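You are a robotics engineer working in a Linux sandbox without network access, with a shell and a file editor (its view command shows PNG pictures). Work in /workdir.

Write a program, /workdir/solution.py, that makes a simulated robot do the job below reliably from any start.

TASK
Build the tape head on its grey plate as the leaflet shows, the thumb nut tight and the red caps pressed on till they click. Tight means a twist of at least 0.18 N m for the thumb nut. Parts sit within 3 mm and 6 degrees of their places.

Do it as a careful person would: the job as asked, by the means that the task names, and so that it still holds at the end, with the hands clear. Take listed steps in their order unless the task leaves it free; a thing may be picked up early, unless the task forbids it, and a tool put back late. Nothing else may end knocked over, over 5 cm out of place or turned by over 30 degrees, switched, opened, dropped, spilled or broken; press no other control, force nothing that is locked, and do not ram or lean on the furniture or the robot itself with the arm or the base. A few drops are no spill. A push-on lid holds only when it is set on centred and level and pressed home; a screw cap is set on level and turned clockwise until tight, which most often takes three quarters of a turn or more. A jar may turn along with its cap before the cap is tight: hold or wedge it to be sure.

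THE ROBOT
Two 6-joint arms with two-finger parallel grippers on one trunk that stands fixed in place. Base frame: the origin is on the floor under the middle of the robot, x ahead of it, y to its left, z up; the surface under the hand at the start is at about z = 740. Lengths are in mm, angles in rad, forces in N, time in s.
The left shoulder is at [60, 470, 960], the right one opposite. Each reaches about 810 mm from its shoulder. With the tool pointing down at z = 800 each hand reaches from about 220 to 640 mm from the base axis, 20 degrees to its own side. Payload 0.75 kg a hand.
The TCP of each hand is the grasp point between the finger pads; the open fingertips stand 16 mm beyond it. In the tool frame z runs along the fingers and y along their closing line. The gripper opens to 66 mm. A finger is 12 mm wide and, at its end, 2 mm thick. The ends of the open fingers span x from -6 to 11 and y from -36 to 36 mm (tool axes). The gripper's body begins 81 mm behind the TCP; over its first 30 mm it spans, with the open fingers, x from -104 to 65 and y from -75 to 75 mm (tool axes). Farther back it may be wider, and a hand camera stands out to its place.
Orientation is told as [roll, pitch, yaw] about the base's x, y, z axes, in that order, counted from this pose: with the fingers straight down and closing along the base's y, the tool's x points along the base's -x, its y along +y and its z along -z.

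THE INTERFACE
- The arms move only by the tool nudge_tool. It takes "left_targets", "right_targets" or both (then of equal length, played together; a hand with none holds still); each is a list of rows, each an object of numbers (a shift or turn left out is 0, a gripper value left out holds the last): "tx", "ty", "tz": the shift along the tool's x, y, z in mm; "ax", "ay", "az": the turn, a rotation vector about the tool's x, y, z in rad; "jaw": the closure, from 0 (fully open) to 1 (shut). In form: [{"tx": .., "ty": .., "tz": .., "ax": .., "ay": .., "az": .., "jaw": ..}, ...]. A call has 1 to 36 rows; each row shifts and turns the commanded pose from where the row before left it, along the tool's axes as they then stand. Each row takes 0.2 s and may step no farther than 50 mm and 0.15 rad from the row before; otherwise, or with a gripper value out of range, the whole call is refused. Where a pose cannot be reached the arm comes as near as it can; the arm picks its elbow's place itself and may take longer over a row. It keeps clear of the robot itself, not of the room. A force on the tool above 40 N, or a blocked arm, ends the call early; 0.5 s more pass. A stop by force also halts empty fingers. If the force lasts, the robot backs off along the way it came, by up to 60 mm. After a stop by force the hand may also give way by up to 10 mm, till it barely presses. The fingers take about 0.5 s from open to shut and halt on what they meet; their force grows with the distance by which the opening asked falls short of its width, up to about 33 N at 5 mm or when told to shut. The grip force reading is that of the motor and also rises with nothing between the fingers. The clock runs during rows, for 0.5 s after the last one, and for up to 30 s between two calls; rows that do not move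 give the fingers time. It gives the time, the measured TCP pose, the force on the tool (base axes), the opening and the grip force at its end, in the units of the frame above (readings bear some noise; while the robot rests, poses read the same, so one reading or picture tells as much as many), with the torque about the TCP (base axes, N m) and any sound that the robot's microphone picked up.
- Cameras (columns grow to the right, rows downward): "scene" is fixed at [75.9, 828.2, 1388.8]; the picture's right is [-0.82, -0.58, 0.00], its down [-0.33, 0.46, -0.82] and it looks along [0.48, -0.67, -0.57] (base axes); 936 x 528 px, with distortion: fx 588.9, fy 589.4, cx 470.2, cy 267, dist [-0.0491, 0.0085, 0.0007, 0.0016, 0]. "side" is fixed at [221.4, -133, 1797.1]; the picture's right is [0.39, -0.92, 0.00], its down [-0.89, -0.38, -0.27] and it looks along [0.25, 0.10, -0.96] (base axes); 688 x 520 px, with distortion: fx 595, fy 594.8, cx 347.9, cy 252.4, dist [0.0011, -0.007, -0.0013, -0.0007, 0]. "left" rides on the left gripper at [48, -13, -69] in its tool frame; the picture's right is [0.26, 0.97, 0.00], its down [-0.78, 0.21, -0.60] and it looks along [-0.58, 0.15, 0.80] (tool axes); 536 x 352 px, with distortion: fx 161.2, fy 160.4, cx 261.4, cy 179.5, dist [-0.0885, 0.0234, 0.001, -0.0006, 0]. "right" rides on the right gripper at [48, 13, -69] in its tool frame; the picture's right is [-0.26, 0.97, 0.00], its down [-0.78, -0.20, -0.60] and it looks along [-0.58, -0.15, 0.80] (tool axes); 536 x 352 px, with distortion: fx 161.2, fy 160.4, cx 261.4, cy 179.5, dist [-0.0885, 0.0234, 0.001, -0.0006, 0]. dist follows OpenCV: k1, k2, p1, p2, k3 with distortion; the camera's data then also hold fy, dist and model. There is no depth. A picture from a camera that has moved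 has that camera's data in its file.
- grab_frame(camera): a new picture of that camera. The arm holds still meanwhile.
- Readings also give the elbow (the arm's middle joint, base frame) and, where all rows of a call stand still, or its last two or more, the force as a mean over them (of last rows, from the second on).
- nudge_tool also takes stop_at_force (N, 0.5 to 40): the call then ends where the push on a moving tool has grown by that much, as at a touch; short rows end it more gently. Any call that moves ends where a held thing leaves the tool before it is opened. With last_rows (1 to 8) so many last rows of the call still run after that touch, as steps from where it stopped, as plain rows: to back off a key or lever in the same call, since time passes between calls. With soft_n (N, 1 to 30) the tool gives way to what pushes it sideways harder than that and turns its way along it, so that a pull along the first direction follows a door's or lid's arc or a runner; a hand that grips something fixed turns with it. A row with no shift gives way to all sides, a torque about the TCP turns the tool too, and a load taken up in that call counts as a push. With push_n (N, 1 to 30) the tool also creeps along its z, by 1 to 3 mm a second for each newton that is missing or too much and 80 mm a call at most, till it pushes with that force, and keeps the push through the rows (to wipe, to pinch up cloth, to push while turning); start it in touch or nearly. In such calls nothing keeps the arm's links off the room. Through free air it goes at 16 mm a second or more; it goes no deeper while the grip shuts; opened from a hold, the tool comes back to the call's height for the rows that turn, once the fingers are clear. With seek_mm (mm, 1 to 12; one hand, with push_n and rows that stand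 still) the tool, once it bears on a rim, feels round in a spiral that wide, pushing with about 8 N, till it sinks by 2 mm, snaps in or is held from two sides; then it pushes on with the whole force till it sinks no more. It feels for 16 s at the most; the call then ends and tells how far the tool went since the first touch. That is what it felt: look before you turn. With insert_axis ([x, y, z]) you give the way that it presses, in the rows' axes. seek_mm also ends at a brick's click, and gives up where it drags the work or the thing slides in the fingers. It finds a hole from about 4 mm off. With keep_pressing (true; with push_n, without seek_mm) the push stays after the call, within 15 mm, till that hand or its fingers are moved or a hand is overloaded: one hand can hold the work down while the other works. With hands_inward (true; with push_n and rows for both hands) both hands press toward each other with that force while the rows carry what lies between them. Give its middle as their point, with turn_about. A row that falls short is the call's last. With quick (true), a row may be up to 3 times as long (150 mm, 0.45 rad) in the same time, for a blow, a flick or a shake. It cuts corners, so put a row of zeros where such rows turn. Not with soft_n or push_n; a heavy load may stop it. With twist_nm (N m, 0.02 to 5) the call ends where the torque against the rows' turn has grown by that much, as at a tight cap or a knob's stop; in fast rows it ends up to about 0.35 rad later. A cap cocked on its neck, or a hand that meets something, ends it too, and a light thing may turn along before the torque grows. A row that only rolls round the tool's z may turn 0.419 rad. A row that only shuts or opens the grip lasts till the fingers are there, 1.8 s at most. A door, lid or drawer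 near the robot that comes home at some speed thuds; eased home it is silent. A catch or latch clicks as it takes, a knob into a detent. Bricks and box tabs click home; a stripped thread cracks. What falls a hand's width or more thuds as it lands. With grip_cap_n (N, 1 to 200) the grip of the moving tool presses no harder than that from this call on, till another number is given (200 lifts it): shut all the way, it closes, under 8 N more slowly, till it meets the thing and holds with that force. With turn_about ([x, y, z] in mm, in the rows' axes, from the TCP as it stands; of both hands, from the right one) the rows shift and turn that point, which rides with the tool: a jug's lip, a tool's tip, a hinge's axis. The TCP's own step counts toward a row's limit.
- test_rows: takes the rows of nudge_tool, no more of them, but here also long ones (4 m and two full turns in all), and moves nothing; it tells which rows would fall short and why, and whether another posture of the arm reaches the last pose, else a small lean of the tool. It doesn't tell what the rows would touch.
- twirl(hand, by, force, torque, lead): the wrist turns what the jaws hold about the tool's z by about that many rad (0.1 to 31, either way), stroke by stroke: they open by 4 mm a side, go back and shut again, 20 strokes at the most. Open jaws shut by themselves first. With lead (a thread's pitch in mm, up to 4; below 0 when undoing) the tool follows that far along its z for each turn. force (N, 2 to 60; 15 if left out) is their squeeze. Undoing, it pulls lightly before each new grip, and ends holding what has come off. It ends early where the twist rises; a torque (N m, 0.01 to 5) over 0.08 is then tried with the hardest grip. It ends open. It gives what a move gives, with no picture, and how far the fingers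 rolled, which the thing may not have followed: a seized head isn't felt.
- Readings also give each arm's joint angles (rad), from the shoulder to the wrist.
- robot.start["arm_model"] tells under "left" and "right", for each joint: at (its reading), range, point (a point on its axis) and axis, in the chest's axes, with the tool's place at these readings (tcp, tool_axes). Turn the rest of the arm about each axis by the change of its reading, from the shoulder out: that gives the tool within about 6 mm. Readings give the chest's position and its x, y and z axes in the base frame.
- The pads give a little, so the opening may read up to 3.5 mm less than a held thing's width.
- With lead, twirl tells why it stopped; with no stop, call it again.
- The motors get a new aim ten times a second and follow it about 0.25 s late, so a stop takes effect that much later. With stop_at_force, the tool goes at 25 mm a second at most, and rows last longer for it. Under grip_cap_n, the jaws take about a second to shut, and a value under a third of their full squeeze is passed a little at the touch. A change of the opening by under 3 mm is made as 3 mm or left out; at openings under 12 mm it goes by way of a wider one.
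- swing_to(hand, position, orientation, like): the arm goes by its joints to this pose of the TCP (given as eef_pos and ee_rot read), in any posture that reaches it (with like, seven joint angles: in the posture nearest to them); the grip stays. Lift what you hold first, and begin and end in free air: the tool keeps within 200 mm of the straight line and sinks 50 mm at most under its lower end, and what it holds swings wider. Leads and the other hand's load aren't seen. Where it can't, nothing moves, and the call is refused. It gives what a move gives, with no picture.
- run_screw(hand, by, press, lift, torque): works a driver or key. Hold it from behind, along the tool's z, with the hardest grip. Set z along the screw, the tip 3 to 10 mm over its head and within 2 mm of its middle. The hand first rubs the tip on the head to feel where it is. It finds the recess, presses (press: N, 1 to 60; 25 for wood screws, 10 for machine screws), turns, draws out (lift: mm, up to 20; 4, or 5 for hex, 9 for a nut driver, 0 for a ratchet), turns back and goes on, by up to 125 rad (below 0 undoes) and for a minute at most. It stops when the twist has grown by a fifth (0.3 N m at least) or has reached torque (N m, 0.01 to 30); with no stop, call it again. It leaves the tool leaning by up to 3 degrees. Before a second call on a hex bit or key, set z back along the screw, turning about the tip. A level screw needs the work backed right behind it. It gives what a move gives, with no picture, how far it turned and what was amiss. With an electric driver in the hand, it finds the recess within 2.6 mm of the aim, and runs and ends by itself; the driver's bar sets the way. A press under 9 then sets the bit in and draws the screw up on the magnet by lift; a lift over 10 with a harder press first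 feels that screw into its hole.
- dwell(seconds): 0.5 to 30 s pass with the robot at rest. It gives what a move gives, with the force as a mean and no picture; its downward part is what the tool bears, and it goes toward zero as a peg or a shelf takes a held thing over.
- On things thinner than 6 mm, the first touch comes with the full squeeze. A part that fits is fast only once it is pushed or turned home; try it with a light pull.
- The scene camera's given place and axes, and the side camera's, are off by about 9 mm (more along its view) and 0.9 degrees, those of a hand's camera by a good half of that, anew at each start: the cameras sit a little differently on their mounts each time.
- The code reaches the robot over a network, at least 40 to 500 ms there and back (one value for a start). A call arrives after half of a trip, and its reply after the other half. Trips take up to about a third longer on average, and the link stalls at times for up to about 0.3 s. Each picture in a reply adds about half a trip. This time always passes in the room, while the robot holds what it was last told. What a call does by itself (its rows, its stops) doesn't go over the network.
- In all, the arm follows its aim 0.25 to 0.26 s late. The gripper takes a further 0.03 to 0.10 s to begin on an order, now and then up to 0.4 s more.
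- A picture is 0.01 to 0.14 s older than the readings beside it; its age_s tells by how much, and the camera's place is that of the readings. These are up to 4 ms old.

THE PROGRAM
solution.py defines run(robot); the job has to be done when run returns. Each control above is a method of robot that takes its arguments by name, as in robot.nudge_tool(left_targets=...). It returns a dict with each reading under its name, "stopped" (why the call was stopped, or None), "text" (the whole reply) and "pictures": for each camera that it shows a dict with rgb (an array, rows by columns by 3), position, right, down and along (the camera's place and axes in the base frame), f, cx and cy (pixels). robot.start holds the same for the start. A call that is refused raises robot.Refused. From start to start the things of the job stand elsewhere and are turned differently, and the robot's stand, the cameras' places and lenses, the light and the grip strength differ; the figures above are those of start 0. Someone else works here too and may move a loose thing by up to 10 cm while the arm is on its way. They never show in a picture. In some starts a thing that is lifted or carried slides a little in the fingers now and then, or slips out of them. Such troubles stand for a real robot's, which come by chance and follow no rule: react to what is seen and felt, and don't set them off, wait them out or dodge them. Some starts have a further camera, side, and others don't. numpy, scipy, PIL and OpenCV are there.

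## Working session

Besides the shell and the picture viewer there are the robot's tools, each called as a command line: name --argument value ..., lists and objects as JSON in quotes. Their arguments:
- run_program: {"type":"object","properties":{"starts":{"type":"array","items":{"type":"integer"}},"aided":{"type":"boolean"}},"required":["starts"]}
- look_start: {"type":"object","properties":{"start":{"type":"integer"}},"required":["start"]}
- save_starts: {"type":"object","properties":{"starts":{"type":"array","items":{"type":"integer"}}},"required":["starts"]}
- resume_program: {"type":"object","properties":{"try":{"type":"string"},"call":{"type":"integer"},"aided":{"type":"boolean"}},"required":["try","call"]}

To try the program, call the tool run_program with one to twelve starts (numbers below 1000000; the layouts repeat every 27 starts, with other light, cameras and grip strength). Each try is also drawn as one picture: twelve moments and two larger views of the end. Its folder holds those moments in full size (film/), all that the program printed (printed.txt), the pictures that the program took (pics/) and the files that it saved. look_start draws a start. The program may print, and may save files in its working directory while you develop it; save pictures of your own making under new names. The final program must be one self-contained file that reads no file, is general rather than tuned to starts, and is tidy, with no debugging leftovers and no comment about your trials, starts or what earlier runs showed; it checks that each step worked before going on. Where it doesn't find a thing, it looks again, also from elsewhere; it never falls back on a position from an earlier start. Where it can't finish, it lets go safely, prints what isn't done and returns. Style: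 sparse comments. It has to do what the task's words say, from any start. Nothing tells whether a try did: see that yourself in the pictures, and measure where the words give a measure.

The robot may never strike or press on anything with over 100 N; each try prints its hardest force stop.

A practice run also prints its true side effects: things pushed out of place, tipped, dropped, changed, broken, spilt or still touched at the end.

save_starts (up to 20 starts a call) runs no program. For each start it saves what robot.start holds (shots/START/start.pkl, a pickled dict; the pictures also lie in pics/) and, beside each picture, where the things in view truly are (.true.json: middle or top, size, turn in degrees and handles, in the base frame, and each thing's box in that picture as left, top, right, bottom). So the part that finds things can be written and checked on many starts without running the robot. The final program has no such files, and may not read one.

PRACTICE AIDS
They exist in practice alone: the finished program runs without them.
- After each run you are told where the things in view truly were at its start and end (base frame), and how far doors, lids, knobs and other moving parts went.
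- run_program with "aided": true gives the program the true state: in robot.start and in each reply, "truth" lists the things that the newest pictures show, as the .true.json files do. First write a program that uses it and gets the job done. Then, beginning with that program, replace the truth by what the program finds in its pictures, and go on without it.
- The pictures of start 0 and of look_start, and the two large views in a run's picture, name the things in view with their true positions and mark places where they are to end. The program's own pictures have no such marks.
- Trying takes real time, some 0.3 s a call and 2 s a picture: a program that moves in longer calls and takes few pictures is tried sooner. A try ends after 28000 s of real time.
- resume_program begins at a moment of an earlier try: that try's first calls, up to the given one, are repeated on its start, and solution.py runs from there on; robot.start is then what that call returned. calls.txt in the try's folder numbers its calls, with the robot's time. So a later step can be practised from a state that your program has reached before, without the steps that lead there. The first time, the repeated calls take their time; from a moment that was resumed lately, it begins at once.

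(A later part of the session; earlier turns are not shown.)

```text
7 look left [-0.86 -0.79  0.94 -5.89  0.16 -1.96] plate:69/0.54 leaflet:50/0.91 wall:6/1.00 roll:92/0.88 hub:43/0.88
   score 0.73   try brake ring [645.   361.59   0.  ] 27 0.92 120
9 look left [ 1.29 -1.01  0.11  1.98  2.02 -1.27] plate:22/0.47 leaflet:28/0.68 wall:9/0.69 hub:75/0.92 ring:22/0.98
12 look right [ -1.18  -2.67   1.26  53.04 -17.35 -13.17] plate:105/0.68 leaflet:47/0.82 wall:7/0.00 roll:52/0.93 nut:15/0.97 roller:43/0.80 cap:26/0.66 wiper:24/0.48
   score 0.91   try guide roller [ 384.   -271.41    0.  ] 34 0.80 76
   score 0.95   try red cap [ 324.   -259.41    0.  ] 27 0.75 38
   score 0.86   try guide roller [ 288.   -142.41    0.  ] 46 0.90 73
   score 0.59   try spacer sleeve [ 561.   -193.41    0.  ] 5 0.72 14
14 look right [ 0.3   0.08  1.58  0.9   2.39 -2.22] plate:34/0.32 leaflet:15/1.00 wall:6/0.00 roller:59/0.38 nut:12/0.00 cap:45/0.61 wiper:41/0.45 roller:37/0.94 cap:29/0.65 roller:54/0.83
   score 0.85   try clamp disc [ 585.   -280.41    0.  ] 36 0.82 152
   score 0.80   try spacer sleeve [ 558.   -196.41    0.  ] 6 0.89 18
   score 0.82   try red cap [ 468.   -307.41    0.  ] 20 0.81 40
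   score 0.60   try thumb nut [ 552.   -172.41    0.  ] 7 0.21 5
16 look right [ 0.78 -0.25 -1.17  0.49 -0.9   0.73] plate:57/0.59 leaflet:31/0.67 wall:12/0.00 nut:23/0.85 nut:18/0.00 wiper:62/0.46 disc:53/0.67 cap:38/0.84
   score 0.75   try spacer sleeve [ 558.   -196.41    0.  ] 6 0.83 22
19 look left [ 0.15  0.57  0.66  0.49  1.12 -1.79] plate:149/0.71 leaflet:17/0.86 wall:3/0.51 roll:91/0.87 roller:45/0.76 cap:27/0.92 hub:67/0.88 roller:31/0.92 cap:21/0.83 roller:62/0.92
21 look left [ 0.41  0.2  -0.24 -1.55 -0.1   0.51] plate:84/0.43 leaflet:18/0.96 wall:7/1.00 roll:139/0.81 hub:66/0.95 ring:31/0.93
23 look left [ 0.29 -0.18  0.27  0.52  0.49  0.99] leaflet:8/0.43 wall:12/0.61 hub:38/1.00 ring:39/0.90
26 look right [-0.02  0.04  0.18  0.86  0.06  0.73] plate:98/0.67 leaflet:64/0.93 wall:8/0.06 roll:24/0.72 nut:22/0.88 roller:52/0.75 nut:11/0.00 cap:32/0.68 wiper:40/0.64 roller:40/0.93 cap:33/0.70 roller:29/0.85 disc:11/0.80 cap:21/0.80
   score 0.57   try spacer sleeve [ 564.   -193.41    0.  ] 8 0.81 23
REPORT [434.46  76.33] off [-0.54 -1.67] yaw -0.00 front -176 err 3.1 L [[97.0, 15.0, 1.0, 0.04]] W [[252.0, 19.0, -0.0, 0.01]] FALSE thumb nut[ 540.79 -213.78] []
{'swing_to': 2.0, 'grab_frame': 9.3, 'nudge_tool': 39.0}

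start 11: the program ran to its end; ended at 50 s after 18 calls; force stops 0; side effects: none; picture: runs/015_start11/film.png
truly, at the start (base frame, mm): brake ring middle [411.0, 214.0, 745.0], turned -165.0 degrees; reel hub middle [492.0, 365.0, 757.0], turned -74.0 degrees; amber tape roll middle [666.0, 417.0, 755.0], turned 32.0 degrees; clamp disc middle [633.0, -227.0, 748.0], turned -91.0 degrees; spacer sleeve middle [557.0, -103.0, 746.0], turned -75.0 degrees; guide roller middle [512.0, -257.0, 759.0], turned 144.0 degrees; pinch roller middle [397.0, 11.0, 759.0], turned 103.0 degrees; guide roller middle [416.0, -294.0, 759.0], turned 18.0 degrees; felt wiper middle [494.0, -320.0, 763.0], turned 11.0 degrees; thumb nut middle [460.0, -176.0, 748.0], turned -48.0 degrees; retaining cap middle [516.0, -89.0, 747.0], turned 6.0 degrees; retaining cap middle [710.0, -167.0, 747.0], turned -119.0 degrees; retaining cap middle [636.0, -339.0, 747.0], turned -15.0 degrees; red lead middle [433.0, -450.0, 743.0]; red plug middle [319.0, -434.0, 746.0], turned -90.0 degrees; red plug middle [319.0, -466.0, 746.0], turned -90.0 degrees
truly, at the end (base frame, mm): brake ring middle [411.0, 214.0, 745.0], turned -165.0 degrees; reel hub middle [492.0, 365.0, 757.0], turned -74.0 degrees; amber tape roll middle [666.0, 417.0, 755.0], turned 32.0 degrees; clamp disc middle [633.0, -227.0, 748.0], turned -91.0 degrees; spacer sleeve middle [557.0, -103.0, 746.0], turned -75.0 degrees; guide roller middle [512.0, -257.0, 759.0], turned 144.0 degrees; pinch roller middle [397.0, 11.0, 759.0], turned 103.0 degrees; guide roller middle [416.0, -294.0, 759.0], turned 18.0 degrees; felt wiper middle [494.0, -320.0, 763.0], turned 11.0 degrees; thumb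 nut middle [460.0, -176.0, 748.0], turned -48.0 degrees; retaining cap middle [516.0, -89.0, 747.0], turned 6.0 degrees; retaining cap middle [710.0, -167.0, 747.0], turned -119.0 degrees; retaining cap middle [636.0, -339.0, 747.0], turned -15.0 degrees; red lead middle [433.0, -450.0, 743.0]; purple lead middle [433.0, -515.0, 743.0]; red plug middle [319.0, -434.0, 746.0], turned -90.0 degrees
  0.  0. -0.  0.  0.] fingers:130/0.77
0 look right [ 0.  0.  0.  0.  0. -0.] fingers:130/0.97
5 look left [0. 0. 0. 0. 0. 0.] 
   plate 0.84049505
   try plate [538. 100.   0.] 128 0.82 429
   try plate [538. 100.   0.] 120 0.74 223
   leaflet 0.52279884
   try leaflet [635.84  59.52   0.  ] 47 0.37 38
7 look left [-0.75 -0.97  2.22  1.72  0.69 -9.16] plate:126/0.62
   leaflet 0.5452244
   try leaflet [638.58 141.09   0.  ] 36 0.55 41
   score 0.99   try guide roller [ 519.   -251.77    0.  ] 54 0.79 77
   score 0.97   try thumb nut [ 468.   -173.77    0.  ] 23 0.85 40
   score 0.89   try brake ring [411.   216.23   0.  ] 53 0.80 99
   score 0.93   try pinch roller [402.     9.23   0.  ] 57 0.75 94
   score 0.71   try reel hub [492.   369.23   0.  ] 51 0.68 186
   score 0.85   try red cap [522.   -89.77   0.  ] 22 0.59 31
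9 look left [-0.19  0.47  0.88  2.48 -3.68 15.44] plate:51/0.57 leaflet:57/0.04 wall:5/1.00 ring:85/0.88 hub:79/0.83
   score 0.84   try tape roll [678.   414.23   0.  ] 60 0.73 165
11 look left [ 0.39 -0.31 -0.7   0.86 -0.41 -2.91] plate:13/0.00 leaflet:34/0.43 wall:7/0.73 hub:24/0.75 roll:96/0.76
   score 0.50   try spacer sleeve [744.   444.23   0.  ] 6 0.00 4
14 look right [ -3.75  -0.43   1.6    8.42 -25.78 -30.29] plate:117/0.82 leaflet:84/0.28 wall:6/0.00 roller:32/0.96 nut:23/1.00 ring:66/0.90 roller:56/0.97 hub:7/1.00 cap:20/0.61
   score 1.00   try guide roller [ 420.   -293.77    0.  ] 52 0.87 90
   score 0.90   try spacer sleeve [ 561.   -104.77    0.  ] 14 0.97 50
   score 0.74   try felt wiper [ 498.   -320.77    0.  ] 53 0.74 115
   score 0.59   try spacer sleeve [ 714.   -170.77    0.  ] 5 0.00 26
   score 0.51   try spacer sleeve [363.   216.23   0.  ] 10 0.00 4
16 look right [-1.98  0.6   0.22  6.57  3.11 -8.17] plate:25/0.54 leaflet:16/0.12 wall:7/0.89 roller:34/0.92 nut:17/1.00 roller:47/0.99 roller:47/0.98 wiper:41/0.92
   score 0.93   try clamp disc [ 636.   -230.77    0.  ] 43 1.00 181
   score 0.83   try red cap [ 642.   -341.77    0.  ] 17 0.72 38
   score 0.55   try spacer sleeve [ 717.   -170.77    0.  ] 7 0.06 23
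18 look right [ 1.03  0.5  -0.95  0.38  0.22  0.43] plate:56/0.58 leaflet:27/0.00 wall:11/0.75 roller:16/0.92 sleeve:23/0.96 disc:74/0.92 cap:28/0.85
   score 0.91   try red cap [ 714.   -170.77    0.  ] 13 1.00 34
REPORT [541.46  75.05] off [ 6.46 -2.95] yaw -0.00 front -178 err 3.2 L [[99.0, 49.0, 0.0, 0.02]] W [[247.0, 61.0, -0.0, -0.0]]  []
{'swing_to': 2.3, 'grab_frame': 9.3, 'nudge_tool': 28.5}

start 12: the program ran to its end; ended at 24 s after 12 calls; force stops 0; side effects: none; picture: runs/015_start12/film.png
truly, at the start (base frame, mm): brake ring middle [331.0, 470.0, 745.0], turned 55.0 degrees; reel hub middle [382.0, 324.0, 757.0], turned -74.0 degrees; amber tape roll middle [560.0, 366.0, 755.0], turned 75.0 degrees; clamp disc middle [557.0, -286.0, 748.0], turned -148.0 degrees; spacer sleeve middle [442.0, -345.0, 746.0], turned 23.0 degrees; guide roller middle [308.0, 29.0, 759.0], turned -40.0 degrees; pinch roller middle [316.0, -214.0, 759.0], turned -158.0 degrees; guide roller middle [339.0, -281.0, 759.0], turned 131.0 degrees; felt wiper middle [433.0, -147.0, 763.0], turned 97.0 degrees; thumb nut middle [448.0, -106.0, 748.0], turned 91.0 degrees; retaining cap middle [330.0, -33.0, 747.0], turned 43.0 degrees; retaining cap middle [290.0, -116.0, 747.0], turned 82.0 degrees; retaining cap middle [340.0, -119.0, 747.0], turned 136.0 degrees; tape head plate middle [435.0, 78.0, 789.0], turned -90.0 degrees; leaflet middle [602.0, 39.0, 883.0], turned -91.0 degrees
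truly, at the end (base frame, mm): brake ring middle [331.0, 470.0, 745.0], turned 55.0 degrees; reel hub middle [382.0, 324.0, 757.0], turned -74.0 degrees; amber tape roll middle [560.0, 366.0, 755.0], turned 75.0 degrees; clamp disc middle [557.0, -286.0, 748.0], turned -148.0 degrees; spacer sleeve middle [442.0, -345.0, 746.0], turned 23.0 degrees; guide roller middle [308.0, 29.0, 759.0], turned -40.0 degrees; pinch roller middle [316.0, -214.0, 759.0], turned -158.0 degrees; guide roller middle [339.0, -281.0, 759.0], turned 131.0 degrees; felt wiper middle [433.0, -147.0, 763.0], turned 97.0 degrees; thumb nut middle [448.0, -106.0, 748.0], turned 91.0 degrees; retaining cap middle [330.0, -33.0, 747.0], turned 43.0 degrees; retaining cap middle [290.0, -116.0, 747.0], turned 82.0 degrees; retaining cap middle [340.0, -119.0, 747.0], turned 136.0 degrees; tape head plate middle [435.0, 78.0, 789.0], turned -90.0 degrees; leaflet middle [602.0, 39.0, 883.0], turned -91.0 degrees; orange carton middle [260.0, 665.0, 751.0], turned -94.0 degrees
0 look left [-0.  0.  0. -0.  0.  0.] fingers:130/0.80
0 look right [ 0.  0.  0.  0.  0. -0.] fingers:130/0.93
5 look left [0. 0. 0. 0. 0. 0.] 
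   plate 0.7838039
   try plate [440.  90.   0.] 135 0.83 468
   try plate [440.  90.   0.] 130 0.81 260
   leaflet 0.7320478
   try leaflet [521.44  46.26   0.  ] 70 0.84 109
   score 0.85   try reel hub [384.   324.87   0.  ] 60 0.75 198
   score 0.85   try clamp disc [ 546.   -281.13    0.  ] 52 0.82 144
   score 0.92   try thumb nut [ 441.   -104.13    0.  ] 17 1.00 52
   score 0.85   try brake ring [333.   477.87   0.  ] 44 0.76 99
   score 0.85   try thumb nut [ 438.   -170.13    0.  ] 19 0.61 22
   score 0.94   try red cap [324.   -32.13   0.  ] 30 0.81 40
   score 0.78   try felt wiper [ 429.   -149.13    0.  ] 68 0.41 54
   score 0.78   try guide roller [306.    33.87   0.  ] 47 0.94 64
7 look left [-3.48 -2.19 -1.16 -3.34 -3.56 -8.16] plate:80/0.57 wall:8/1.00 hub:80/0.95 ring:60/0.85
   score 0.86   try tape roll [561.   363.87   0.  ] 65 0.75 191
9 look left [ 0.83 -0.34  0.2   0.21  1.4   0.64] plate:16/0.00 leaflet:20/0.44 wall:8/0.74 roll:102/0.85
12 look right [-0.67 -0.81  1.3  -6.24  4.22 32.4 ] plate:116/0.78 leaflet:54/0.82 wall:3/0.13 hub:27/1.00 disc:9/1.00 nut:15/1.00 nut:11/0.00 cap:24/0.79 roller:41/1.00
   score 0.95   try pinch roller [ 318.   -215.13    0.  ] 55 0.95 120
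   score 0.96   try guide roller [ 339.   -281.13    0.  ] 39 0.92 91
   score 1.00   try red cap [ 291.   -116.13    0.  ] 29 0.76 37
   score 0.92   try red cap [ 339.   -119.13    0.  ] 24 0.65 31
   score 0.88   try spacer sleeve [ 444.   -344.13    0.  ] 10 1.00 46
   score 0.79   try felt wiper [ 435.   -149.13    0.  ] 39 0.86 115
   score 0.58   try spacer sleeve [258.   210.87   0.  ] 9 0.26 4
   score 0.51   try spacer sleeve [ 258.   -320.13    0.  ] 22 0.21 6
REPORT [435.93  77.47] off [ 0.93 -0.53] yaw -0.00 front -178 err 1.7 L [[92.0, -37.0, 1.0, -0.03]] W [[247.0, -43.0, 0.0, 0.0]] FALSE thumb nut[ 445.22 -173.09] []
{'swing_to': 1.9, 'grab_frame': 3.7, 'nudge_tool': 10.0}

start 20: the program ran to its end; ended at 32 s after 14 calls; force stops 0; side effects: none; picture: runs/015_start20/film.png
truly, at the start (base frame, mm): brake ring middle [418.0, 511.0, 745.0], turned -103.0 degrees; reel hub middle [431.0, 363.0, 757.0], turned 12.0 degrees; amber tape roll middle [645.0, 454.0, 755.0], turned 78.0 degrees; clamp disc middle [609.0, -201.0, 748.0], turned 108.0 degrees; spacer sleeve middle [357.0, -263.0, 746.0], turned -130.0 degrees; guide roller middle [371.0, -9.0, 759.0], turned 175.0 degrees; pinch roller middle [412.0, -72.0, 759.0], turned -39.0 degrees; guide roller middle [519.0, -154.0, 759.0], turned 172.0 degrees; felt wiper middle [344.0, 197.0, 763.0], turned 23.0 degrees; thumb nut middle [449.0, -148.0, 748.0], turned 16.0 degrees; retaining cap middle [435.0, -195.0, 747.0], turned 85.0 degrees; retaining cap middle [397.0, -182.0, 747.0], turned 138.0 degrees; retaining cap middle [404.0, -316.0, 747.0], turned -177.0 degrees; red lead middle [383.0, -400.0, 743.0]; red plug middle [269.0, -384.0, 746.0], turned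 -90.0 degrees; red plug middle [269.0, -416.0, 746.0], turned -90.0 degrees
truly, at the end (base frame, mm): brake ring middle [418.0, 511.0, 745.0], turned -103.0 degrees; reel hub middle [431.0, 363.0, 757.0], turned 12.0 degrees; amber tape roll middle [645.0, 454.0, 755.0], turned 78.0 degrees; clamp disc middle [609.0, -201.0, 748.0], turned 108.0 degrees; spacer sleeve middle [357.0, -263.0, 746.0], turned -130.0 degrees; guide roller middle [371.0, -9.0, 759.0], turned 175.0 degrees; pinch roller middle [412.0, -72.0, 759.0], turned -39.0 degrees; guide roller middle [519.0, -154.0, 759.0], turned 172.0 degrees; felt wiper middle [344.0, 197.0, 763.0], turned 23.0 degrees; thumb nut middle [449.0, -148.0, 748.0], turned 16.0 degrees; retaining cap middle [435.0, -195.0, 747.0], turned 85.0 degrees; retaining cap middle [397.0, -182.0, 747.0], turned 138.0 degrees; retaining cap middle [404.0, -316.0, 747.0], turned -177.0 degrees; red lead middle [383.0, -400.0, 743.0]; red plug middle [269.0, -384.0, 746.0], turned -90.0 degrees; red plug middle [269.0, -416.0, 746.0], turned -90.0 degrees
0 look left [-0.  0.  0. -0.  0.  0.] fingers:129/0.81
0 look right [-0. -0. -0. -0. -0.  0.] fingers:130/0.69
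5 look left [0. 0. 0. 0. 0. 0.] 
   plate 0.66501653
   try plate [458. 130.   0.] 119 0.84 497
   try plate [458. 130.   0.] 121 0.60 213
   leaflet 0.5491975
   try leaflet [591.03 117.81   0.  ] 27 0.84 50
   score 0.99   try thumb nut [ 468.   -139.25    0.  ] 20 1.00 61
   score 0.73   try reel hub [420.   370.75   0.  ] 57 0.86 226
   score 0.94   try felt wiper [342.   202.75   0.  ] 48 0.93 113
   score 0.92   try pinch roller [426.   -67.25   0.  ] 56 0.91 103
   score 0.94   try guide roller [381.    -4.25   0.  ] 44 0.96 74
   score 0.77   try brake ring [399.   520.75   0.  ] 40 0.90 121
   score 0.82   try guide roller [ 537.   -139.25    0.  ] 13 0.93 25
7 look left [ -3.75   5.51   1.04 -12.92  -2.84  42.8 ] plate:48/0.52 leaflet:45/0.03 wall:7/0.65 hub:78/0.96 wiper:34/0.28 ring:56/0.94
   score 0.80   try tape roll [651.   466.75   0.  ] 57 0.83 191
9 look left [ 1.26 -1.2  -0.04 -0.4   2.09  3.96] plate:22/0.17 leaflet:25/0.85 wall:4/1.00 roll:75/0.75
12 look right [ -5.55  -3.87  -4.93 -54.2   43.18   9.33] plate:121/0.65 leaflet:54/0.18 nut:17/1.00 hub:38/0.80 wiper:67/0.67 roller:41/0.76 roller:38/0.90 roller:10/0.93
   score 0.97   try spacer sleeve [ 366.   -259.25    0.  ] 20 0.97 41
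   score 0.90   try red cap [ 408.   -178.25    0.  ] 25 0.87 39
   score 0.84   try red cap [ 444.   -190.25    0.  ] 22 0.66 37
   score 0.48   try spacer sleeve [ 315.   -262.25    0.  ] 15 0.40 8
   score 0.46   try spacer sleeve [ 312.   -238.25    0.  ] 15 0.22 5
14 look right [ 0.93  0.47  1.81 -3.96 10.24 14.36] plate:38/0.56 leaflet:23/0.09 wall:6/0.93 nut:20/0.84 roller:50/0.63 roller:61/0.84 roller:32/0.84 sleeve:29/0.97 cap:28/0.64 cap:26/0.77
   score 0.85   try clamp disc [ 615.   -196.25    0.  ] 40 0.92 172
   score 0.97   try red cap [ 411.   -313.25    0.  ] 28 0.76 38
   score 0.61   try spacer sleeve [ 558.   -133.25    0.  ] 5 1.00 10
REPORT [489.82 135.15] off [4.82 7.15] yaw 0.00 front -178 err 2.5 L [[100.0, -19.0, -0.0, -0.01]] W [[248.0, -3.0, -0.0, 0.0]]  []
{'swing_to': 2.1, 'grab_frame': 7.0, 'nudge_tool': 14.4}

start 22: the program ran to its end; ended at 36 s after 16 calls; force stops 0; side effects: none; picture: runs/015_start22/film.png
truly, at the start (base frame, mm): brake ring middle [395.0, 449.0, 745.0], turned -12.0 degrees; reel hub middle [404.0, 306.0, 757.0], turned 129.0 degrees; amber tape roll middle [635.0, 434.0, 755.0], turned -14.0 degrees; clamp disc middle [639.0, -271.0, 748.0], turned 160.0 degrees; spacer sleeve middle [366.0, -232.0, 746.0], turned -150.0 degrees; guide roller middle [497.0, -99.0, 759.0], turned -10.0 degrees; pinch roller middle [505.0, -239.0, 759.0], turned 93.0 degrees; guide roller middle [534.0, -146.0, 759.0], turned 176.0 degrees; felt wiper middle [429.0, -127.0, 763.0], turned 39.0 degrees; thumb nut middle [429.0, -276.0, 748.0], turned -63.0 degrees; retaining cap middle [360.0, 44.0, 747.0], turned 37.0 degrees; retaining cap middle [482.0, -292.0, 747.0], turned -159.0 degrees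; retaining cap middle [378.0, -121.0, 747.0], turned -107.0 degrees; tape head plate middle [485.0, 78.0, 789.0], turned -90.0 degrees; leaflet middle [653.0, 85.0, 883.0], turned -93.0 degrees; red plug middle [269.0, -434.0, 746.0], turned -90.0 degrees
truly, at the end (base frame, mm): brake ring middle [395.0, 449.0, 745.0], turned -12.0 degrees; reel hub middle [404.0, 306.0, 757.0], turned 129.0 degrees; amber tape roll middle [635.0, 434.0, 755.0], turned -14.0 degrees; clamp disc middle [639.0, -271.0, 748.0], turned 160.0 degrees; spacer sleeve middle [366.0, -232.0, 746.0], turned -150.0 degrees; guide roller middle [497.0, -99.0, 759.0], turned -10.0 degrees; pinch roller middle [505.0, -239.0, 759.0], turned 93.0 degrees; guide roller middle [534.0, -146.0, 759.0], turned 176.0 degrees; felt wiper middle [429.0, -127.0, 763.0], turned 39.0 degrees; thumb nut middle [429.0, -276.0, 748.0], turned -63.0 degrees; retaining cap middle [360.0, 44.0, 747.0], turned 37.0 degrees; retaining cap middle [482.0, -292.0, 747.0], turned -159.0 degrees; retaining cap middle [378.0, -121.0, 747.0], turned -107.0 degrees; red lead middle [383.0, -450.0, 743.0]; purple lead middle [383.0, -515.0, 743.0]; red plug middle [269.0, -434.0, 746.0], turned -90.0 degrees
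 try leaflet [577.66  98.22   0.  ] 31 0.60 44
   score 0.93   try reel hub [393.   309.72   0.  ] 62 0.94 248
   score 0.95   try red cap [363.    45.72   0.  ] 26 0.80 33
   score 0.76   try brake ring [375.   453.72   0.  ] 41 0.93 112
   score 0.75   try pinch roller [ 522.   -230.28    0.  ] 66 0.51 93
   score 0.75   try felt wiper [ 441.   -122.28    0.  ] 62 0.77 105
   score 0.74   try guide roller [507.   -92.28   0.  ] 32 0.87 89
   score 0.71   try felt wiper [ 519.   -224.28    0.  ] 92 0.22 46
   score 0.71   try guide roller [ 546.   -137.28    0.  ] 9 0.68 25
   score 0.45   try felt wiper [ 528.   -239.28    0.  ] 86 0.16 41
7 look left [-1.83  4.57 -0.41 -4.59 -1.92 36.53] plate:53/0.61 leaflet:55/0.75 wall:6/0.93 hub:85/0.73 ring:58/0.85
   score 0.81   try tape roll [633.   444.72   0.  ] 57 0.81 186
9 look left [-0.05 -1.72  0.64 -0.42 -1.65  5.87] plate:23/0.70 leaflet:30/0.75 wall:6/0.76 roll:90/0.82
12 look right [ -3.8    1.79   1.52  20.71 -15.74 -22.39] plate:135/0.61 leaflet:55/0.27 wall:7/0.41 hub:34/0.49 cap:30/0.82 wiper:45/0.77 roller:30/0.79 roller:24/0.73
   score 0.96   try thumb nut [ 435.   -269.28    0.  ] 18 0.79 49
   score 0.97   try spacer sleeve [ 372.   -227.28    0.  ] 23 0.81 38
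   score 0.96   try red cap [ 381.   -116.28    0.  ] 27 0.71 34
   score 0.86   try spacer sleeve [ 528.   -251.28    0.  ] 10 0.58 31
   score 0.48   try felt wiper [ 510.   -233.28    0.  ] 44 0.07 49
14 look right [-0.43  0.69  0.93  1.5   9.4  -0.18] plate:36/0.48 leaflet:17/0.75 wall:7/0.94 wiper:28/0.43 roller:34/0.79 nut:25/0.73 sleeve:34/0.74 cap:34/0.82 sleeve:13/0.00
   score 0.87   try clamp disc [ 642.   -266.28    0.  ] 37 0.89 162
   score 0.96   try spacer sleeve [ 534.   -230.28    0.  ] 12 0.52 24
   score 0.90   try red cap [ 486.   -287.28    0.  ] 23 0.64 36
   score 0.65   try spacer sleeve [ 309.   -362.28    0.  ] 26 0.33 10
   score 0.60   try felt wiper [ 504.   -236.28    0.  ] 61 0.27 55
   score 0.51   try pinch roller [ 510.   -233.28    0.  ] 46 0.27 73
16 look right [ 2.71  1.39 -1.55 -3.33  1.62  4.22] plate:37/0.53 leaflet:25/0.69 wall:14/0.60 roller:39/0.67 roller:59/0.70 sleeve:34/0.00 disc:58/0.85 cap:27/0.60
FORGET spacer sleeve [ 526.54 -256.47]
   score 0.97   try pinch roller [ 507.   -236.28    0.  ] 82 0.78 107
REPORT [485.18  81.4 ] off [0.18 3.4 ] yaw 0.00 front -179 err 2.4 L [[95.0, 12.0, 1.0, -0.05]] W [[246.0, 21.0, -0.0, 0.0]]  []
{'swing_to': 1.8, 'grab_frame': 6.7, 'nudge_tool': 18.2}

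start 24: the program ran to its end; ended at 37 s after 15 calls; force stops 0; side effects: none; picture: runs/015_start24/film.png
truly, at the start (base frame, mm): brake ring middle [515.0, 412.0, 745.0], turned 32.0 degrees; reel hub middle [398.0, 429.0, 757.0], turned -177.0 degrees; amber tape roll middle [628.0, 538.0, 755.0], turned -111.0 degrees; clamp disc middle [604.0, -186.0, 748.0], turned -67.0 degrees; spacer sleeve middle [432.0, 9.0, 746.0], turned 22.0 degrees; guide roller middle [332.0, -89.0, 759.0], turned 66.0 degrees; pinch roller middle [416.0, -83.0, 759.0], turned 27.0 degrees; guide roller middle [436.0, -187.0, 759.0], turned -169.0 degrees; felt wiper middle [363.0, 316.0, 763.0], turned -63.0 degrees; thumb nut middle [504.0, -175.0, 748.0], turned -93.0 degrees; retaining cap middle [389.0, -190.0, 747.0], turned -156.0 degrees; retaining cap middle [365.0, -2.0, 747.0], turned -160.0 degrees; retaining cap middle [375.0, 189.0, 747.0], turned -178.0 degrees; tape head plate middle [485.0, 178.0, 789.0], turned -90.0 degrees; leaflet middle [654.0, 186.0, 883.0], turned -90.0 degrees; red plug middle [269.0, -334.0, 746.0], turned -90.0 degrees
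truly, at the end (base frame, mm): brake ring middle [515.0, 412.0, 745.0], turned 32.0 degrees; reel hub middle [398.0, 429.0, 757.0], turned -177.0 degrees; amber tape roll middle [628.0, 538.0, 755.0], turned -111.0 degrees; clamp disc middle [604.0, -186.0, 748.0], turned -67.0 degrees; spacer sleeve middle [432.0, 9.0, 746.0], turned 22.0 degrees; guide roller middle [332.0, -89.0, 759.0], turned 66.0 degrees; pinch roller middle [416.0, -83.0, 759.0], turned 27.0 degrees; guide roller middle [436.0, -187.0, 759.0], turned -169.0 degrees; felt wiper middle [363.0, 316.0, 763.0], turned -63.0 degrees; thumb nut middle [504.0, -175.0, 748.0], turned -93.0 degrees; retaining cap middle [389.0, -190.0, 747.0], turned -156.0 degrees; retaining cap middle [365.0, -2.0, 747.0], turned -160.0 degrees; retaining cap middle [375.0, 189.0, 747.0], turned -178.0 degrees; red lead middle [383.0, -350.0, 743.0]; red plug middle [269.0, -334.0, 746.0], turned -90.0 degrees; red plug middle [269.0, -366.0, 746.0], turned -90.0 degrees
0 look left [-0.  0.  0. -0.  0. -0.] fingers:129/0.96
0 look right [-0. -0. -0. -0. -0. -0.] fingers:130/0.95
5 look left [0. 0. 0. 0. 0. 0.] 
   plate 0.71760774
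   try plate [489. 180.   0.] 118 0.88 565
   try plate [489. 180.   0.] 118 0.66 211
   leaflet 0.5708418
   try leaflet [580.48 128.2    0.  ] 32 0.75 51
   score 0.79   try reel hub [399.   426.12   0.  ] 60 0.84 246
   score 0.97   try pinch roller [411.   -86.88   0.  ] 62 0.97 117
   score 0.96   try thumb nut [ 498.   -179.88    0.  ] 18 0.93 61
   score 0.92   try guide roller [ 429.   -188.88    0.  ] 55 0.87 80
   score 0.90   try felt wiper [363.   318.12   0.  ] 49 0.88 116
   score 0.98   try red cap [360.    -5.88   0.  ] 28 0.85 41
   score 0.91   try spacer sleeve [429.     6.12   0.  ] 20 0.93 48
   score 0.91   try red cap [372.   189.12   0.  ] 23 0.85 37
7 look left [-2.14 -0.27  0.71 -3.83  3.81 -0.33] plate:50/0.80 wall:8/0.90 hub:79/0.94 wiper:77/0.91 cap:21/0.77
   score 0.84   try tape roll [630.   534.12   0.  ] 59 0.84 186
   score 0.55   try brake ring [516.   408.12   0.  ] 27 0.96 74
9 look left [ 1.35 -0.74 -0.18 -0.29  2.44  0.24] plate:18/0.27 leaflet:23/0.80 wall:6/1.00 roll:94/0.95 ring:58/0.86
13 look right [ -1.87  12.57  -1.35 -48.8  -30.34  -0.04] plate:117/0.79 leaflet:54/0.27 hub:9/0.00 roller:47/1.00 nut:14/0.93 roller:37/1.00 wiper:86/0.29 cap:30/0.81 sleeve:19/1.00 cap:26/0.26
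   score 0.94   try guide roller [333.   -89.88   0.  ] 51 0.98 86
   score 0.95   try red cap [ 387.   -191.88    0.  ] 29 0.78 45
   score 0.63   try thumb nut [366.   354.12   0.  ] 5 0.45 3
   score 0.54   try spacer sleeve [306.   336.12   0.  ] 5 0.78 5
15 look right [ 8.11 -5.67  1.95 -0.96 -3.63 -2.02] plate:9/0.62 leaflet:40/0.02 wall:6/1.00 roller:27/0.93 nut:15/1.00 roller:38/1.00 cap:37/0.84 roller:57/0.96 cap:28/0.73
   score 0.85   try clamp disc [ 606.   -188.88    0.  ] 40 0.98 183
REPORT [486.05 177.32] off [ 1.05 -0.68] yaw 0.00 front -180 err 1.4 L [[96.0, -33.0, 0.0, -0.01]] W [[247.0, -40.0, -0.0, 0.0]]  []
{'swing_to': 2.7, 'grab_frame': 6.8, 'nudge_tool': 20.4}

start 26: the program ran to its end; ended at 111 s after 41 calls; force stops 0; side effects: none; picture: runs/015_start26/film.png
truly, at the start (base frame, mm): brake ring middle [401.0, 560.0, 745.0], turned 46.0 degrees; reel hub middle [456.0, 438.0, 757.0], turned -99.0 degrees; amber tape roll middle [664.0, 408.0, 755.0], turned -178.0 degrees; clamp disc middle [517.0, -208.0, 748.0], turned -67.0 degrees; spacer sleeve middle [609.0, -170.0, 746.0], turned -98.0 degrees; guide roller middle [442.0, -62.0, 759.0], turned -82.0 degrees; pinch roller middle [361.0, -197.0, 759.0], turned -14.0 degrees; guide roller middle [421.0, -281.0, 759.0], turned 126.0 degrees; felt wiper middle [421.0, -123.0, 763.0], turned 170.0 degrees; thumb nut middle [341.0, -266.0, 748.0], turned -81.0 degrees; retaining cap middle [651.0, -221.0, 747.0], turned 52.0 degrees; retaining cap middle [363.0, -106.0, 747.0], turned 63.0 degrees; retaining cap middle [316.0, -171.0, 747.0], turned 104.0 degrees; tape head plate middle [485.0, 128.0, 789.0], turned -90.0 degrees; leaflet middle [658.0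, 100.0, 883.0], turned -90.0 degrees; red plug middle [269.0, -384.0, 746.0], turned -90.0 degrees
truly, at the end (base frame, mm): brake ring middle [401.0, 560.0, 745.0], turned 46.0 degrees; reel hub middle [456.0, 438.0, 757.0], turned -99.0 degrees; amber tape roll middle [664.0, 408.0, 755.0], turned -178.0 degrees; clamp disc middle [517.0, -208.0, 748.0], turned -67.0 degrees; spacer sleeve middle [609.0, -170.0, 746.0], turned -98.0 degrees; guide roller middle [442.0, -62.0, 759.0], turned -82.0 degrees; pinch roller middle [361.0, -197.0, 759.0], turned -14.0 degrees; guide roller middle [421.0, -281.0, 759.0], turned 126.0 degrees; felt wiper middle [421.0, -123.0, 763.0], turned 170.0 degrees; thumb nut middle [341.0, -266.0, 748.0], turned -81.0 degrees; retaining cap middle [651.0, -221.0, 747.0], turned 52.0 degrees; retaining cap middle [363.0, -106.0, 747.0], turned 63.0 degrees; retaining cap middle [316.0, -171.0, 747.0], turned 104.0 degrees; tape head plate middle [485.0, 128.0, 789.0], turned -90.0 degrees; leaflet middle [658.0, 100.0, 883.0], turned -90.0 degrees; orange carton middle [310.0, 715.0, 751.0], turned -94.0 degrees
ht [-1.12  0.55  0.89  3.09  1.54 -2.95] plate:7/0.65 leaflet:43/0.03 wall:6/1.00 disc:54/0.97 wiper:22/0.73 nut:38/0.07 roller:59/0.84 roller:39/1.00 cap:32/0.95 cap:38/0.66
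FORGET thumb nut [ 337.81 -270.2 ]
   score 0.92   try guide roller [ 339.  -266.1    0. ] 54 0.25 26
   score 0.78   try spacer sleeve [ 609.  -176.1    0. ] 8 0.96 46
   score 0.64   try spacer sleeve [ 654.  -230.1    0. ] 7 0.00 26
16 look right [-0.82 -0.64  2.26 -0.37 -0.32 -1.3 ] plate:54/0.73 leaflet:58/0.38 wall:11/0.66 disc:93/1.00 sleeve:16/0.95
   score 0.92   try red cap [ 651.  -227.1    0. ] 21 0.98 51
19 look left [ 0.17  0.67  0.16  1.84  0.07 -0.79] plate:140/0.81 leaflet:18/1.00 wall:2/0.15 hub:63/0.91 roller:7/0.93 ring:33/0.76 wiper:34/0.53 roller:24/0.89 cap:35/0.75
21 look left [ 0.08  0.01 -0.11 -1.09 -0.12  0.57] plate:57/0.68 wall:5/1.00 hub:85/0.97 ring:68/0.89 roll:48/0.95
   score 0.46   try spacer sleeve [309.  573.9   0. ] 21 0.46 11
23 look left [ 0.11 -0.41 -0.64  1.05  0.46  0.21] wall:9/0.62 roll:81/0.89
26 look right [ 0.15  0.36 -0.04  1.26  1.68  1.74] plate:124/0.86 leaflet:53/0.26 wall:3/0.54 disc:51/0.99 roller:38/0.94 wiper:46/0.80 roller:45/0.98 roller:47/0.99 cap:35/0.73 sleeve:10/1.00
28 look right [-0.08  0.09  0.   -1.24 -0.96 -0.49] plate:24/0.50 wall:7/0.94 disc:39/0.93 roller:34/0.89 wiper:81/0.81 roller:45/0.97 roller:50/0.86 cap:27/0.69 sleeve:10/0.92 cap:18/0.94
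   score 0.52   try thumb nut [432.  -98.1   0. ] 25 0.08 4
30 look right [ 0.18  0.12  0.5   0.58  0.48 -0.47] leaflet:25/0.89 wall:12/0.75 disc:61/0.94 sleeve:18/0.96 cap:26/0.98
33 look left [ 0.21 -0.    0.08  1.57  0.56  0.46] plate:168/0.81 leaflet:18/0.88 wall:3/0.16 hub:77/0.92 roller:42/0.88 ring:22/0.60 wiper:26/0.46
35 look left [ 0.21  0.17 -0.17 -0.14 -0.55 -0.3 ] plate:48/0.77 leaflet:49/0.71 wall:3/1.00 hub:49/0.95 ring:44/1.00 roll:52/0.88
37 look left [-0.43  0.26  0.55 -0.14 -1.46 -1.36] plate:60/0.94 leaflet:31/0.71 wall:3/0.86 hub:68/0.89 ring:26/0.59 roll:72/0.87
   score 0.47   try spacer sleeve [660.  399.9   0. ] 6 0.17 9
41 look right [ 2.28 -0.77  0.59  0.8   3.22  2.99] plate:104/0.86 leaflet:21/0.91 disc:25/0.89 roller:19/0.95 wiper:50/0.80 roller:70/0.99 roller:47/0.98 cap:27/0.89 cap:39/0.79
   score 0.89   try thumb nut [ 342.  -266.1    0. ] 15 1.00 46
REPORT [486.29 125.57] off [ 1.29 -2.43] yaw -0.00 front -177 err 3.6 L [[100.0, -36.0, 1.0, -0.0]] W [[248.0, -29.0, -0.0, -0.01]]  []
{'swing_to': 2.4, 'grab_frame': 13.9, 'nudge_tool': 57.9}

start 33: the program ran to its end; ended at 31 s after 14 calls; force stops 0; side effects: none; picture: runs/015_start33/film.png
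truly, at the start (base frame, mm): brake ring middle [312.0, 493.0, 745.0], turned -168.0 degrees; reel hub middle [366.0, 359.0, 757.0], turned -80.0 degrees; amber tape roll middle [533.0, 391.0, 755.0], turned 81.0 degrees; clamp disc middle [595.0, -225.0, 748.0], turned -175.0 degrees; spacer sleeve middle [326.0, -262.0, 746.0], turned 158.0 degrees; guide roller middle [313.0, 181.0, 759.0], turned 135.0 degrees; pinch roller middle [394.0, -283.0, 759.0], turned -81.0 degrees; guide roller middle [490.0, -235.0, 759.0], turned 119.0 degrees; felt wiper middle [283.0, -14.0, 763.0], turned -179.0 degrees; thumb nut middle [409.0, -123.0, 748.0], turned 106.0 degrees; retaining cap middle [392.0, -231.0, 747.0], turned 12.0 degrees; retaining cap middle [338.0, -62.0, 747.0], turned -121.0 degrees; retaining cap middle [268.0, -235.0, 747.0], turned -45.0 degrees; tape head plate middle [435.0, 78.0, 789.0], turned -90.0 degrees; leaflet middle [594.0, 80.0, 883.0], turned -90.0 degrees; red lead middle [333.0, -450.0, 743.0]
truly, at the end (base frame, mm): brake ring middle [312.0, 493.0, 745.0], turned -168.0 degrees; reel hub middle [366.0, 359.0, 757.0], turned -80.0 degrees; amber tape roll middle [533.0, 391.0, 755.0], turned 81.0 degrees; clamp disc middle [595.0, -225.0, 748.0], turned -175.0 degrees; spacer sleeve middle [326.0, -262.0, 746.0], turned 158.0 degrees; guide roller middle [313.0, 181.0, 759.0], turned 135.0 degrees; pinch roller middle [394.0, -283.0, 759.0], turned -81.0 degrees; guide roller middle [490.0, -235.0, 759.0], turned 119.0 degrees; felt wiper middle [283.0, -14.0, 763.0], turned -179.0 degrees; thumb nut middle [409.0, -123.0, 748.0], turned 106.0 degrees; retaining cap middle [392.0, -231.0, 747.0], turned 12.0 degrees;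 retaining cap middle [338.0, -62.0, 747.0], turned -121.0 degrees; retaining cap middle [268.0, -235.0, 747.0], turned -45.0 degrees; red lead middle [333.0, -450.0, 743.0]; red plug middle [219.0, -434.0, 746.0], turned -90.0 degrees; red plug middle [219.0, -466.0, 746.0], turned -90.0 degrees
0 look left [ 0.  0.  0. -0.  0. -0.] fingers:130/0.84
0 look right [-0. -0. -0. -0. -0. -0.] fingers:130/0.91
5 look left [0. 0. 0. 0. 0. 0.] 
   plate 0.5981411
   try plate [431.  90.   0.] 125 0.87 496
   try plate [431.  90.   0.] 120 0.84 254
   leaflet 0.4249633
   try leaflet [530.7   83.51   0.  ] 27 0.71 41
   score 0.86   try reel hub [351.   361.26   0.  ] 64 0.85 208
   score 0.89   try brake ring [288.   493.26   0.  ] 60 0.74 107
   score 0.94   try thumb nut [ 426.   -118.74    0.  ] 18 1.00 57
   score 0.88   try guide roller [312.   178.26   0.  ] 39 0.97 73
   score 0.67   try guide roller [ 510.   -220.74    0.  ] 12 0.97 18
7 look left [-0.05  4.82 -0.69 -3.17  0.58 45.13] plate:46/0.50 leaflet:53/0.75 wall:7/0.94 hub:82/0.81 ring:66/0.92 roller:60/0.87
   score 0.85   try tape roll [534.   400.26   0.  ] 68 0.88 206
9 look left [-1.27  0.51  0.78 -1.87 -0.58  4.83] plate:13/0.00 leaflet:25/0.63 wall:6/1.00 roll:127/0.90
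12 look right [ -8.2    1.75   0.79   8.68 -18.14 -14.68] plate:113/0.72 leaflet:54/0.89 wall:4/0.00 hub:13/1.00 nut:18/1.00 roller:53/0.91 roller:11/0.89
   score 0.98   try spacer sleeve [ 336.   -262.74    0.  ] 21 0.96 51
   score 0.91   try felt wiper [288.   -10.74   0.  ] 56 0.88 117
   score 0.91   try spacer sleeve [ 414.   -304.74    0.  ] 12 0.16 27
   score 0.94   try red cap [345.   -58.74   0.  ] 27 0.84 41
   score 0.92   try red cap [ 402.   -229.74    0.  ] 23 0.88 45
   score 0.74   try felt wiper [ 402.   -274.74    0.  ] 58 0.27 49
   score 0.72   try pinch roller [ 405.   -280.74    0.  ] 49 0.70 100
   score 0.66   score 0.59   try red cap [ 276.   -235.74    0.  ] 21 0.76 28
14 look right [0.4  0.14 1.5  1.11 3.75 3.58] plate:20/0.64 leaflet:19/0.67 wall:7/0.95 roller:30/0.91 sleeve:35/0.90 wiper:59/0.73 cap:34/0.82 cap:24/0.74 roller:51/0.96 cap:39/0.70
   score 0.88   try clamp disc [ 600.   -220.74    0.  ] 36 0.88 168
   score 0.66   try spacer sleeve [ 261.   -364.74    0.  ] 26 0.22 8
   score 0.49   try spacer sleeve [ 531.   -220.74    0.  ] 3 0.85 6
REPORT [439.95  80.95] off [4.95 2.95] yaw 0.01 front -179 err 4.3 L [[85.0, 1.0, 1.0, 0.01]] W [[246.0, 22.0, 0.0, 0.01]]  []
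{'swing_to': 2.5, 'grab_frame': 6.5, 'nudge_tool': 16.4}

start 41: the program ran to its end; ended at 32 s after 16 calls; force stops 0; side effects: none; picture: runs/015_start41/film.png
truly, at the start (base frame, mm): brake ring middle [346.0, 444.0, 745.0], turned 29.0 degrees; reel hub middle [378.0, 318.0, 757.0], turned 82.0 degrees; amber tape roll middle [609.0, 423.0, 755.0], turned 53.0 degrees; clamp disc middle [542.0, -322.0, 748.0], turned -32.0 degrees; spacer sleeve middle [408.0, -260.0, 746.0], turned 170.0 degrees; guide roller middle [433.0, -171.0, 759.0], turned 23.0 degrees; pinch roller middle [321.0, -110.0, 759.0], turned 61.0 degrees; guide roller middle [312.0, 116.0, 759.0], turned 92.0 degrees; felt wiper middle [294.0, -231.0, 763.0], turned -42.0 degrees; thumb nut middle [380.0, -114.0, 748.0], turned -52.0 degrees; retaining cap middle [519.0, -217.0, 747.0], turned -163.0 degrees; retaining cap middle [646.0, -248.0, 747.0], turned 78.0 degrees; retaining cap middle [368.0, -192.0, 747.0], turned 9.0 degrees; tape head plate middle [435.0, 78.0, 789.0], turned -90.0 degrees; leaflet middle [611.0, 78.0, 883.0], turned -90.0 degrees; red lead middle [333.0, -450.0, 743.0]
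truly, at the end (base frame, mm): brake ring middle [346.0, 444.0, 745.0], turned 29.0 degrees; reel hub middle [378.0, 318.0, 757.0], turned 82.0 degrees; amber tape roll middle [609.0, 423.0, 755.0], turned 53.0 degrees; clamp disc middle [542.0, -322.0, 748.0], turned -32.0 degrees; spacer sleeve middle [408.0, -260.0, 746.0], turned 170.0 degrees; guide roller middle [433.0, -171.0, 759.0], turned 23.0 degrees; pinch roller middle [321.0, -110.0, 759.0], turned 61.0 degrees; guide roller middle [312.0, 116.0, 759.0], turned 92.0 degrees; felt wiper middle [294.0, -231.0, 763.0], turned -42.0 degrees; thumb nut middle [380.0, -114.0, 748.0], turned -52.0 degrees; retaining cap middle [519.0, -217.0, 747.0], turned -163.0 degrees; retaining cap middle [646.0, -248.0, 747.0], turned 78.0 degrees; retaining cap middle [368.0, -192.0, 747.0], turned 9.0 degrees; red lead middle [333.0, -450.0, 743.0]; purple lead middle [333.0, -515.0, 743.0]; orange carton middle [260.0, 665.0, 751.0], turned -94.0 degrees
0 look left [ 0. -0. -0.  0. -0.  0.] fingers:130/0.85
0 look right [ 0.  0.  0. -0.  0. -0.] fingers:130/0.97
5 look left [0. 0. 0. 0. 0. 0.] 
   plate 0.6893037
   try plate [435.  90.   0.] 124 0.89 538
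   try plate [435.  90.   0.] 119 0.82 265
   leaflet 0.5386476
   try leaflet [548.24  81.02   0.  ] 27 0.73 44
   score 0.89   try reel hub [369.   316.99   0.  ] 64 0.93 276
   score 0.98   try pinch roller [ 336.   -115.01    0.  ] 72 0.99 109
   score 0.97   try thumb nut [ 396.   -115.01    0.  ] 20 0.97 62
   score 0.89   try brake ring [330.   445.99   0.  ] 45 0.95 128
   score 0.94   try guide roller [315.   112.99   0.  ] 35 1.00 55
   score 0.92   try guide roller [ 450.   -166.01    0.  ] 40 0.94 96
7 look left [-0.22  4.9   0.67 -3.08  2.76 44.8 ] plate:48/0.82 leaflet:49/0.06 wall:6/0.45 hub:79/0.98 ring:61/0.94 roller:37/0.81
   score 0.80   try tape roll [615.   427.99   0.  ] 55 0.82 194
9 look left [ 0.12 -0.19 -0.3  -0.5  -0.59  2.23] plate:17/0.14 leaflet:27/0.58 wall:6/0.26 roll:84/0.95
12 look right [ -3.37  -4.77  -3.44 -47.25  41.25  42.87] plate:121/0.78 leaflet:52/0.75 wall:2/0.63 hub:30/0.98 roller:51/0.83 nut:22/1.00 roller:42/0.98 roller:19/0.98
   score 0.95   try red cap [ 375.   -193.01    0.  ] 23 0.84 43
   score 0.84   try felt wiper [ 300.   -232.01    0.  ] 64 0.86 114
   score 0.87   try spacer sleeve [ 414.   -262.01    0.  ] 14 1.00 52
   score 0.61   try spacer sleeve [ 264.   -358.01    0.  ] 10 0.34 5
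   score 0.45   try spacer sleeve [ 261.   -322.01    0.  ] 17 0.43 8
14 look right [ 0.43  0.39  0.88  0.52 -1.23  3.81] plate:36/0.63 leaflet:20/0.90 wall:6/0.94 roller:75/0.97 nut:7/1.00 roller:22/0.97 cap:24/0.93 wiper:61/0.87 sleeve:18/1.00
   score 0.86   try clamp disc [ 546.   -322.01    0.  ] 41 1.00 185
   score 0.82   try red cap [ 525.   -217.01    0.  ] 19 0.97 50
16 look right [ 0.25  0.62  0.56 -3.53  1.22  3.04] plate:52/0.52 leaflet:36/0.82 wall:13/0.76 roller:35/1.00 disc:72/0.98 cap:30/0.94
   score 0.82   try red cap [ 651.   -250.01    0.  ] 18 0.88 46
REPORT [439.38  79.1 ] off [4.38 1.1 ] yaw -0.00 front -178 err 2.5 L [[104.0, 9.0, 0.0, -0.0]] W [[250.0, 24.0, -0.0, -0.0]]  []
{'swing_to': 2.3, 'grab_frame': 6.0, 'nudge_tool': 18.3}

start 48: the program ran to its end; ended at 30 s after 14 calls; force stops 0; side effects: none; picture: runs/015_start48/film.png
truly, at the start (base frame, mm): brake ring middle [311.0, 175.0, 745.0], turned 102.0 degrees; reel hub middle [386.0, 314.0, 757.0], turned 47.0 degrees; amber tape roll middle [572.0, 435.0, 755.0], turned -63.0 degrees; clamp disc middle [573.0, -235.0, 748.0], turned 44.0 degrees; spacer sleeve middle [454.0, -251.0, 746.0], turned -150.0 degrees; guide roller middle [353.0, -295.0, 759.0], turned 168.0 degrees; pinch roller middle [418.0, -121.0, 759.0], turned -5.0 degrees; guide roller middle [308.0, -163.0, 759.0], turned 165.0 degrees; felt wiper middle [581.0, -331.0, 763.0], turned 167.0 degrees; thumb nut middle [518.0, -340.0, 748.0], turned -127.0 degrees; retaining cap middle [288.0, -86.0, 747.0], turned -42.0 degrees; retaining cap middle [316.0, 115.0, 747.0], turned -82.0 degrees; retaining cap middle [294.0, 69.0, 747.0], turned -40.0 degrees; tape head plate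 middle [435.0, 78.0, 789.0], turned -90.0 degrees; leaflet middle [598.0, 58.0, 883.0], turned -91.0 degrees; red lead middle [333.0, -450.0, 743.0]
truly, at the end (base frame, mm): brake ring middle [311.0, 175.0, 745.0], turned 102.0 degrees; reel hub middle [386.0, 314.0, 757.0], turned 47.0 degrees; amber tape roll middle [572.0, 435.0, 755.0], turned -63.0 degrees; clamp disc middle [573.0, -235.0, 748.0], turned 44.0 degrees; spacer sleeve middle [454.0, -251.0, 746.0], turned -150.0 degrees; guide roller middle [353.0, -295.0, 759.0], turned 168.0 degrees; pinch roller middle [418.0, -121.0, 759.0], turned -5.0 degrees; guide roller middle [308.0, -163.0, 759.0], turned 165.0 degrees; felt wiper middle [581.0, -331.0, 763.0], turned 167.0 degrees; thumb nut middle [518.0, -340.0, 748.0], turned -127.0 degrees; retaining cap middle [288.0, -86.0, 747.0], turned -42.0 degrees; retaining cap middle [316.0, 115.0, 747.0], turned -82.0 degrees; retaining cap middle [294.0, 69.0, 747.0], turned -40.0 degrees; red lead middle [333.0, -450.0, 743.0]; red plug middle [219.0, -434.0, 746.0], turned -90.0 degrees; red plug middle [219.0, -466.0, 746.0], turned -90.0 degrees
0 look left [-0.  0.  0. -0.  0. -0.] fingers:130/0.91
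0 look right [-0. -0. -0. -0. -0. -0.] fingers:130/0.83
5 look left [0. 0. 0. 0. 0. 0.] 
   plate 0.78286994
   try plate [456.  80.   0.] 114 0.90 416
   try plate [456.  80.   0.] 124 0.79 244
   leaflet 0.52575195
   try leaflet [519.9   60.81   0.  ] 53 0.85 82
   score 0.89   try reel hub [369.   307.64   0.  ] 63 0.89 210
   score 0.90   try brake ring [303.   166.64   0.  ] 67 0.95 115
   score 0.93   try spacer sleeve [ 432.   -151.36    0.  ] 14 0.57 28
   score 0.97   try red cap [309.   106.64   0.  ] 29 0.59 32
   score 0.95   try red cap [291.    58.64   0.  ] 29 0.71 32
   score 0.82   try pinch roller [ 423.   -127.36    0.  ] 56 0.84 106
7 look left [ 0.38  0.61 -1.09  1.82  8.74 36.82] plate:52/0.56 leaflet:49/0.74 wall:7/0.95 hub:79/0.99 ring:73/0.91 cap:31/0.72
   score 0.87   try tape roll [564.   430.64   0.  ] 61 0.93 200
9 look left [-1.5   0.65  0.86 -2.3  -0.03  3.68] leaflet:21/0.70 wall:8/0.75 roll:104/0.88
12 look right [  4.89  -0.23  -3.94 -29.1    6.54  29.41] plate:122/0.63 leaflet:54/0.84 wall:3/0.25 hub:32/0.70 ring:64/0.85 sleeve:11/0.00 cap:27/0.91 cap:28/0.59 roller:40/0.62
   score 0.94   try guide roller [ 351.   -301.36    0.  ] 39 0.82 81
   score 0.90   try guide roller [ 306.   -166.36    0.  ] 40 0.94 75
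   score 0.98   try red cap [285.   -91.36   0.  ] 30 0.69 34
   score 0.85   try thumb nut [ 519.   -346.36    0.  ] 8 1.00 52
   score 0.90   try spacer sleeve [ 453.   -256.36    0.  ] 12 1.00 46
   score 0.56   try spacer sleeve [252.   217.64   0.  ] 13 0.10 2
14 look right [-1.    0.58 -0.07 -0.38 -4.78  0.08] plate:35/0.70 leaflet:22/0.74 wall:6/0.80 roller:43/0.96 roller:53/0.93 cap:46/0.71 sleeve:15/0.92
   score 0.84   try clamp disc [ 570.   -235.36    0.  ] 38 0.96 173
   score 0.87   try thumb nut [ 513.   -340.36    0.  ] 12 0.83 55
   score 0.84   try thumb nut [ 624.   -343.36    0.  ] 9 0.88 31
   score 0.74   try felt wiper [ 582.   -334.36    0.  ] 40 0.65 111
   score 0.56   try spacer sleeve [ 252.   -370.36    0.  ] 28 0.39 11
REPORT [430.06  76.6 ] off [-4.94 -1.4 ] yaw 0.00 front -178 err 2.5 L [[89.0, -19.0, 1.0, -0.01]] W [[247.0, -12.0, -0.0, 0.0]] FALSE spacer sleeve[ 423.86 -146.35] FALSE thumb nut[ 621.33 -342.83] []
{'swing_to': 1.6, 'grab_frame': 5.5, 'nudge_tool': 16.0}
```

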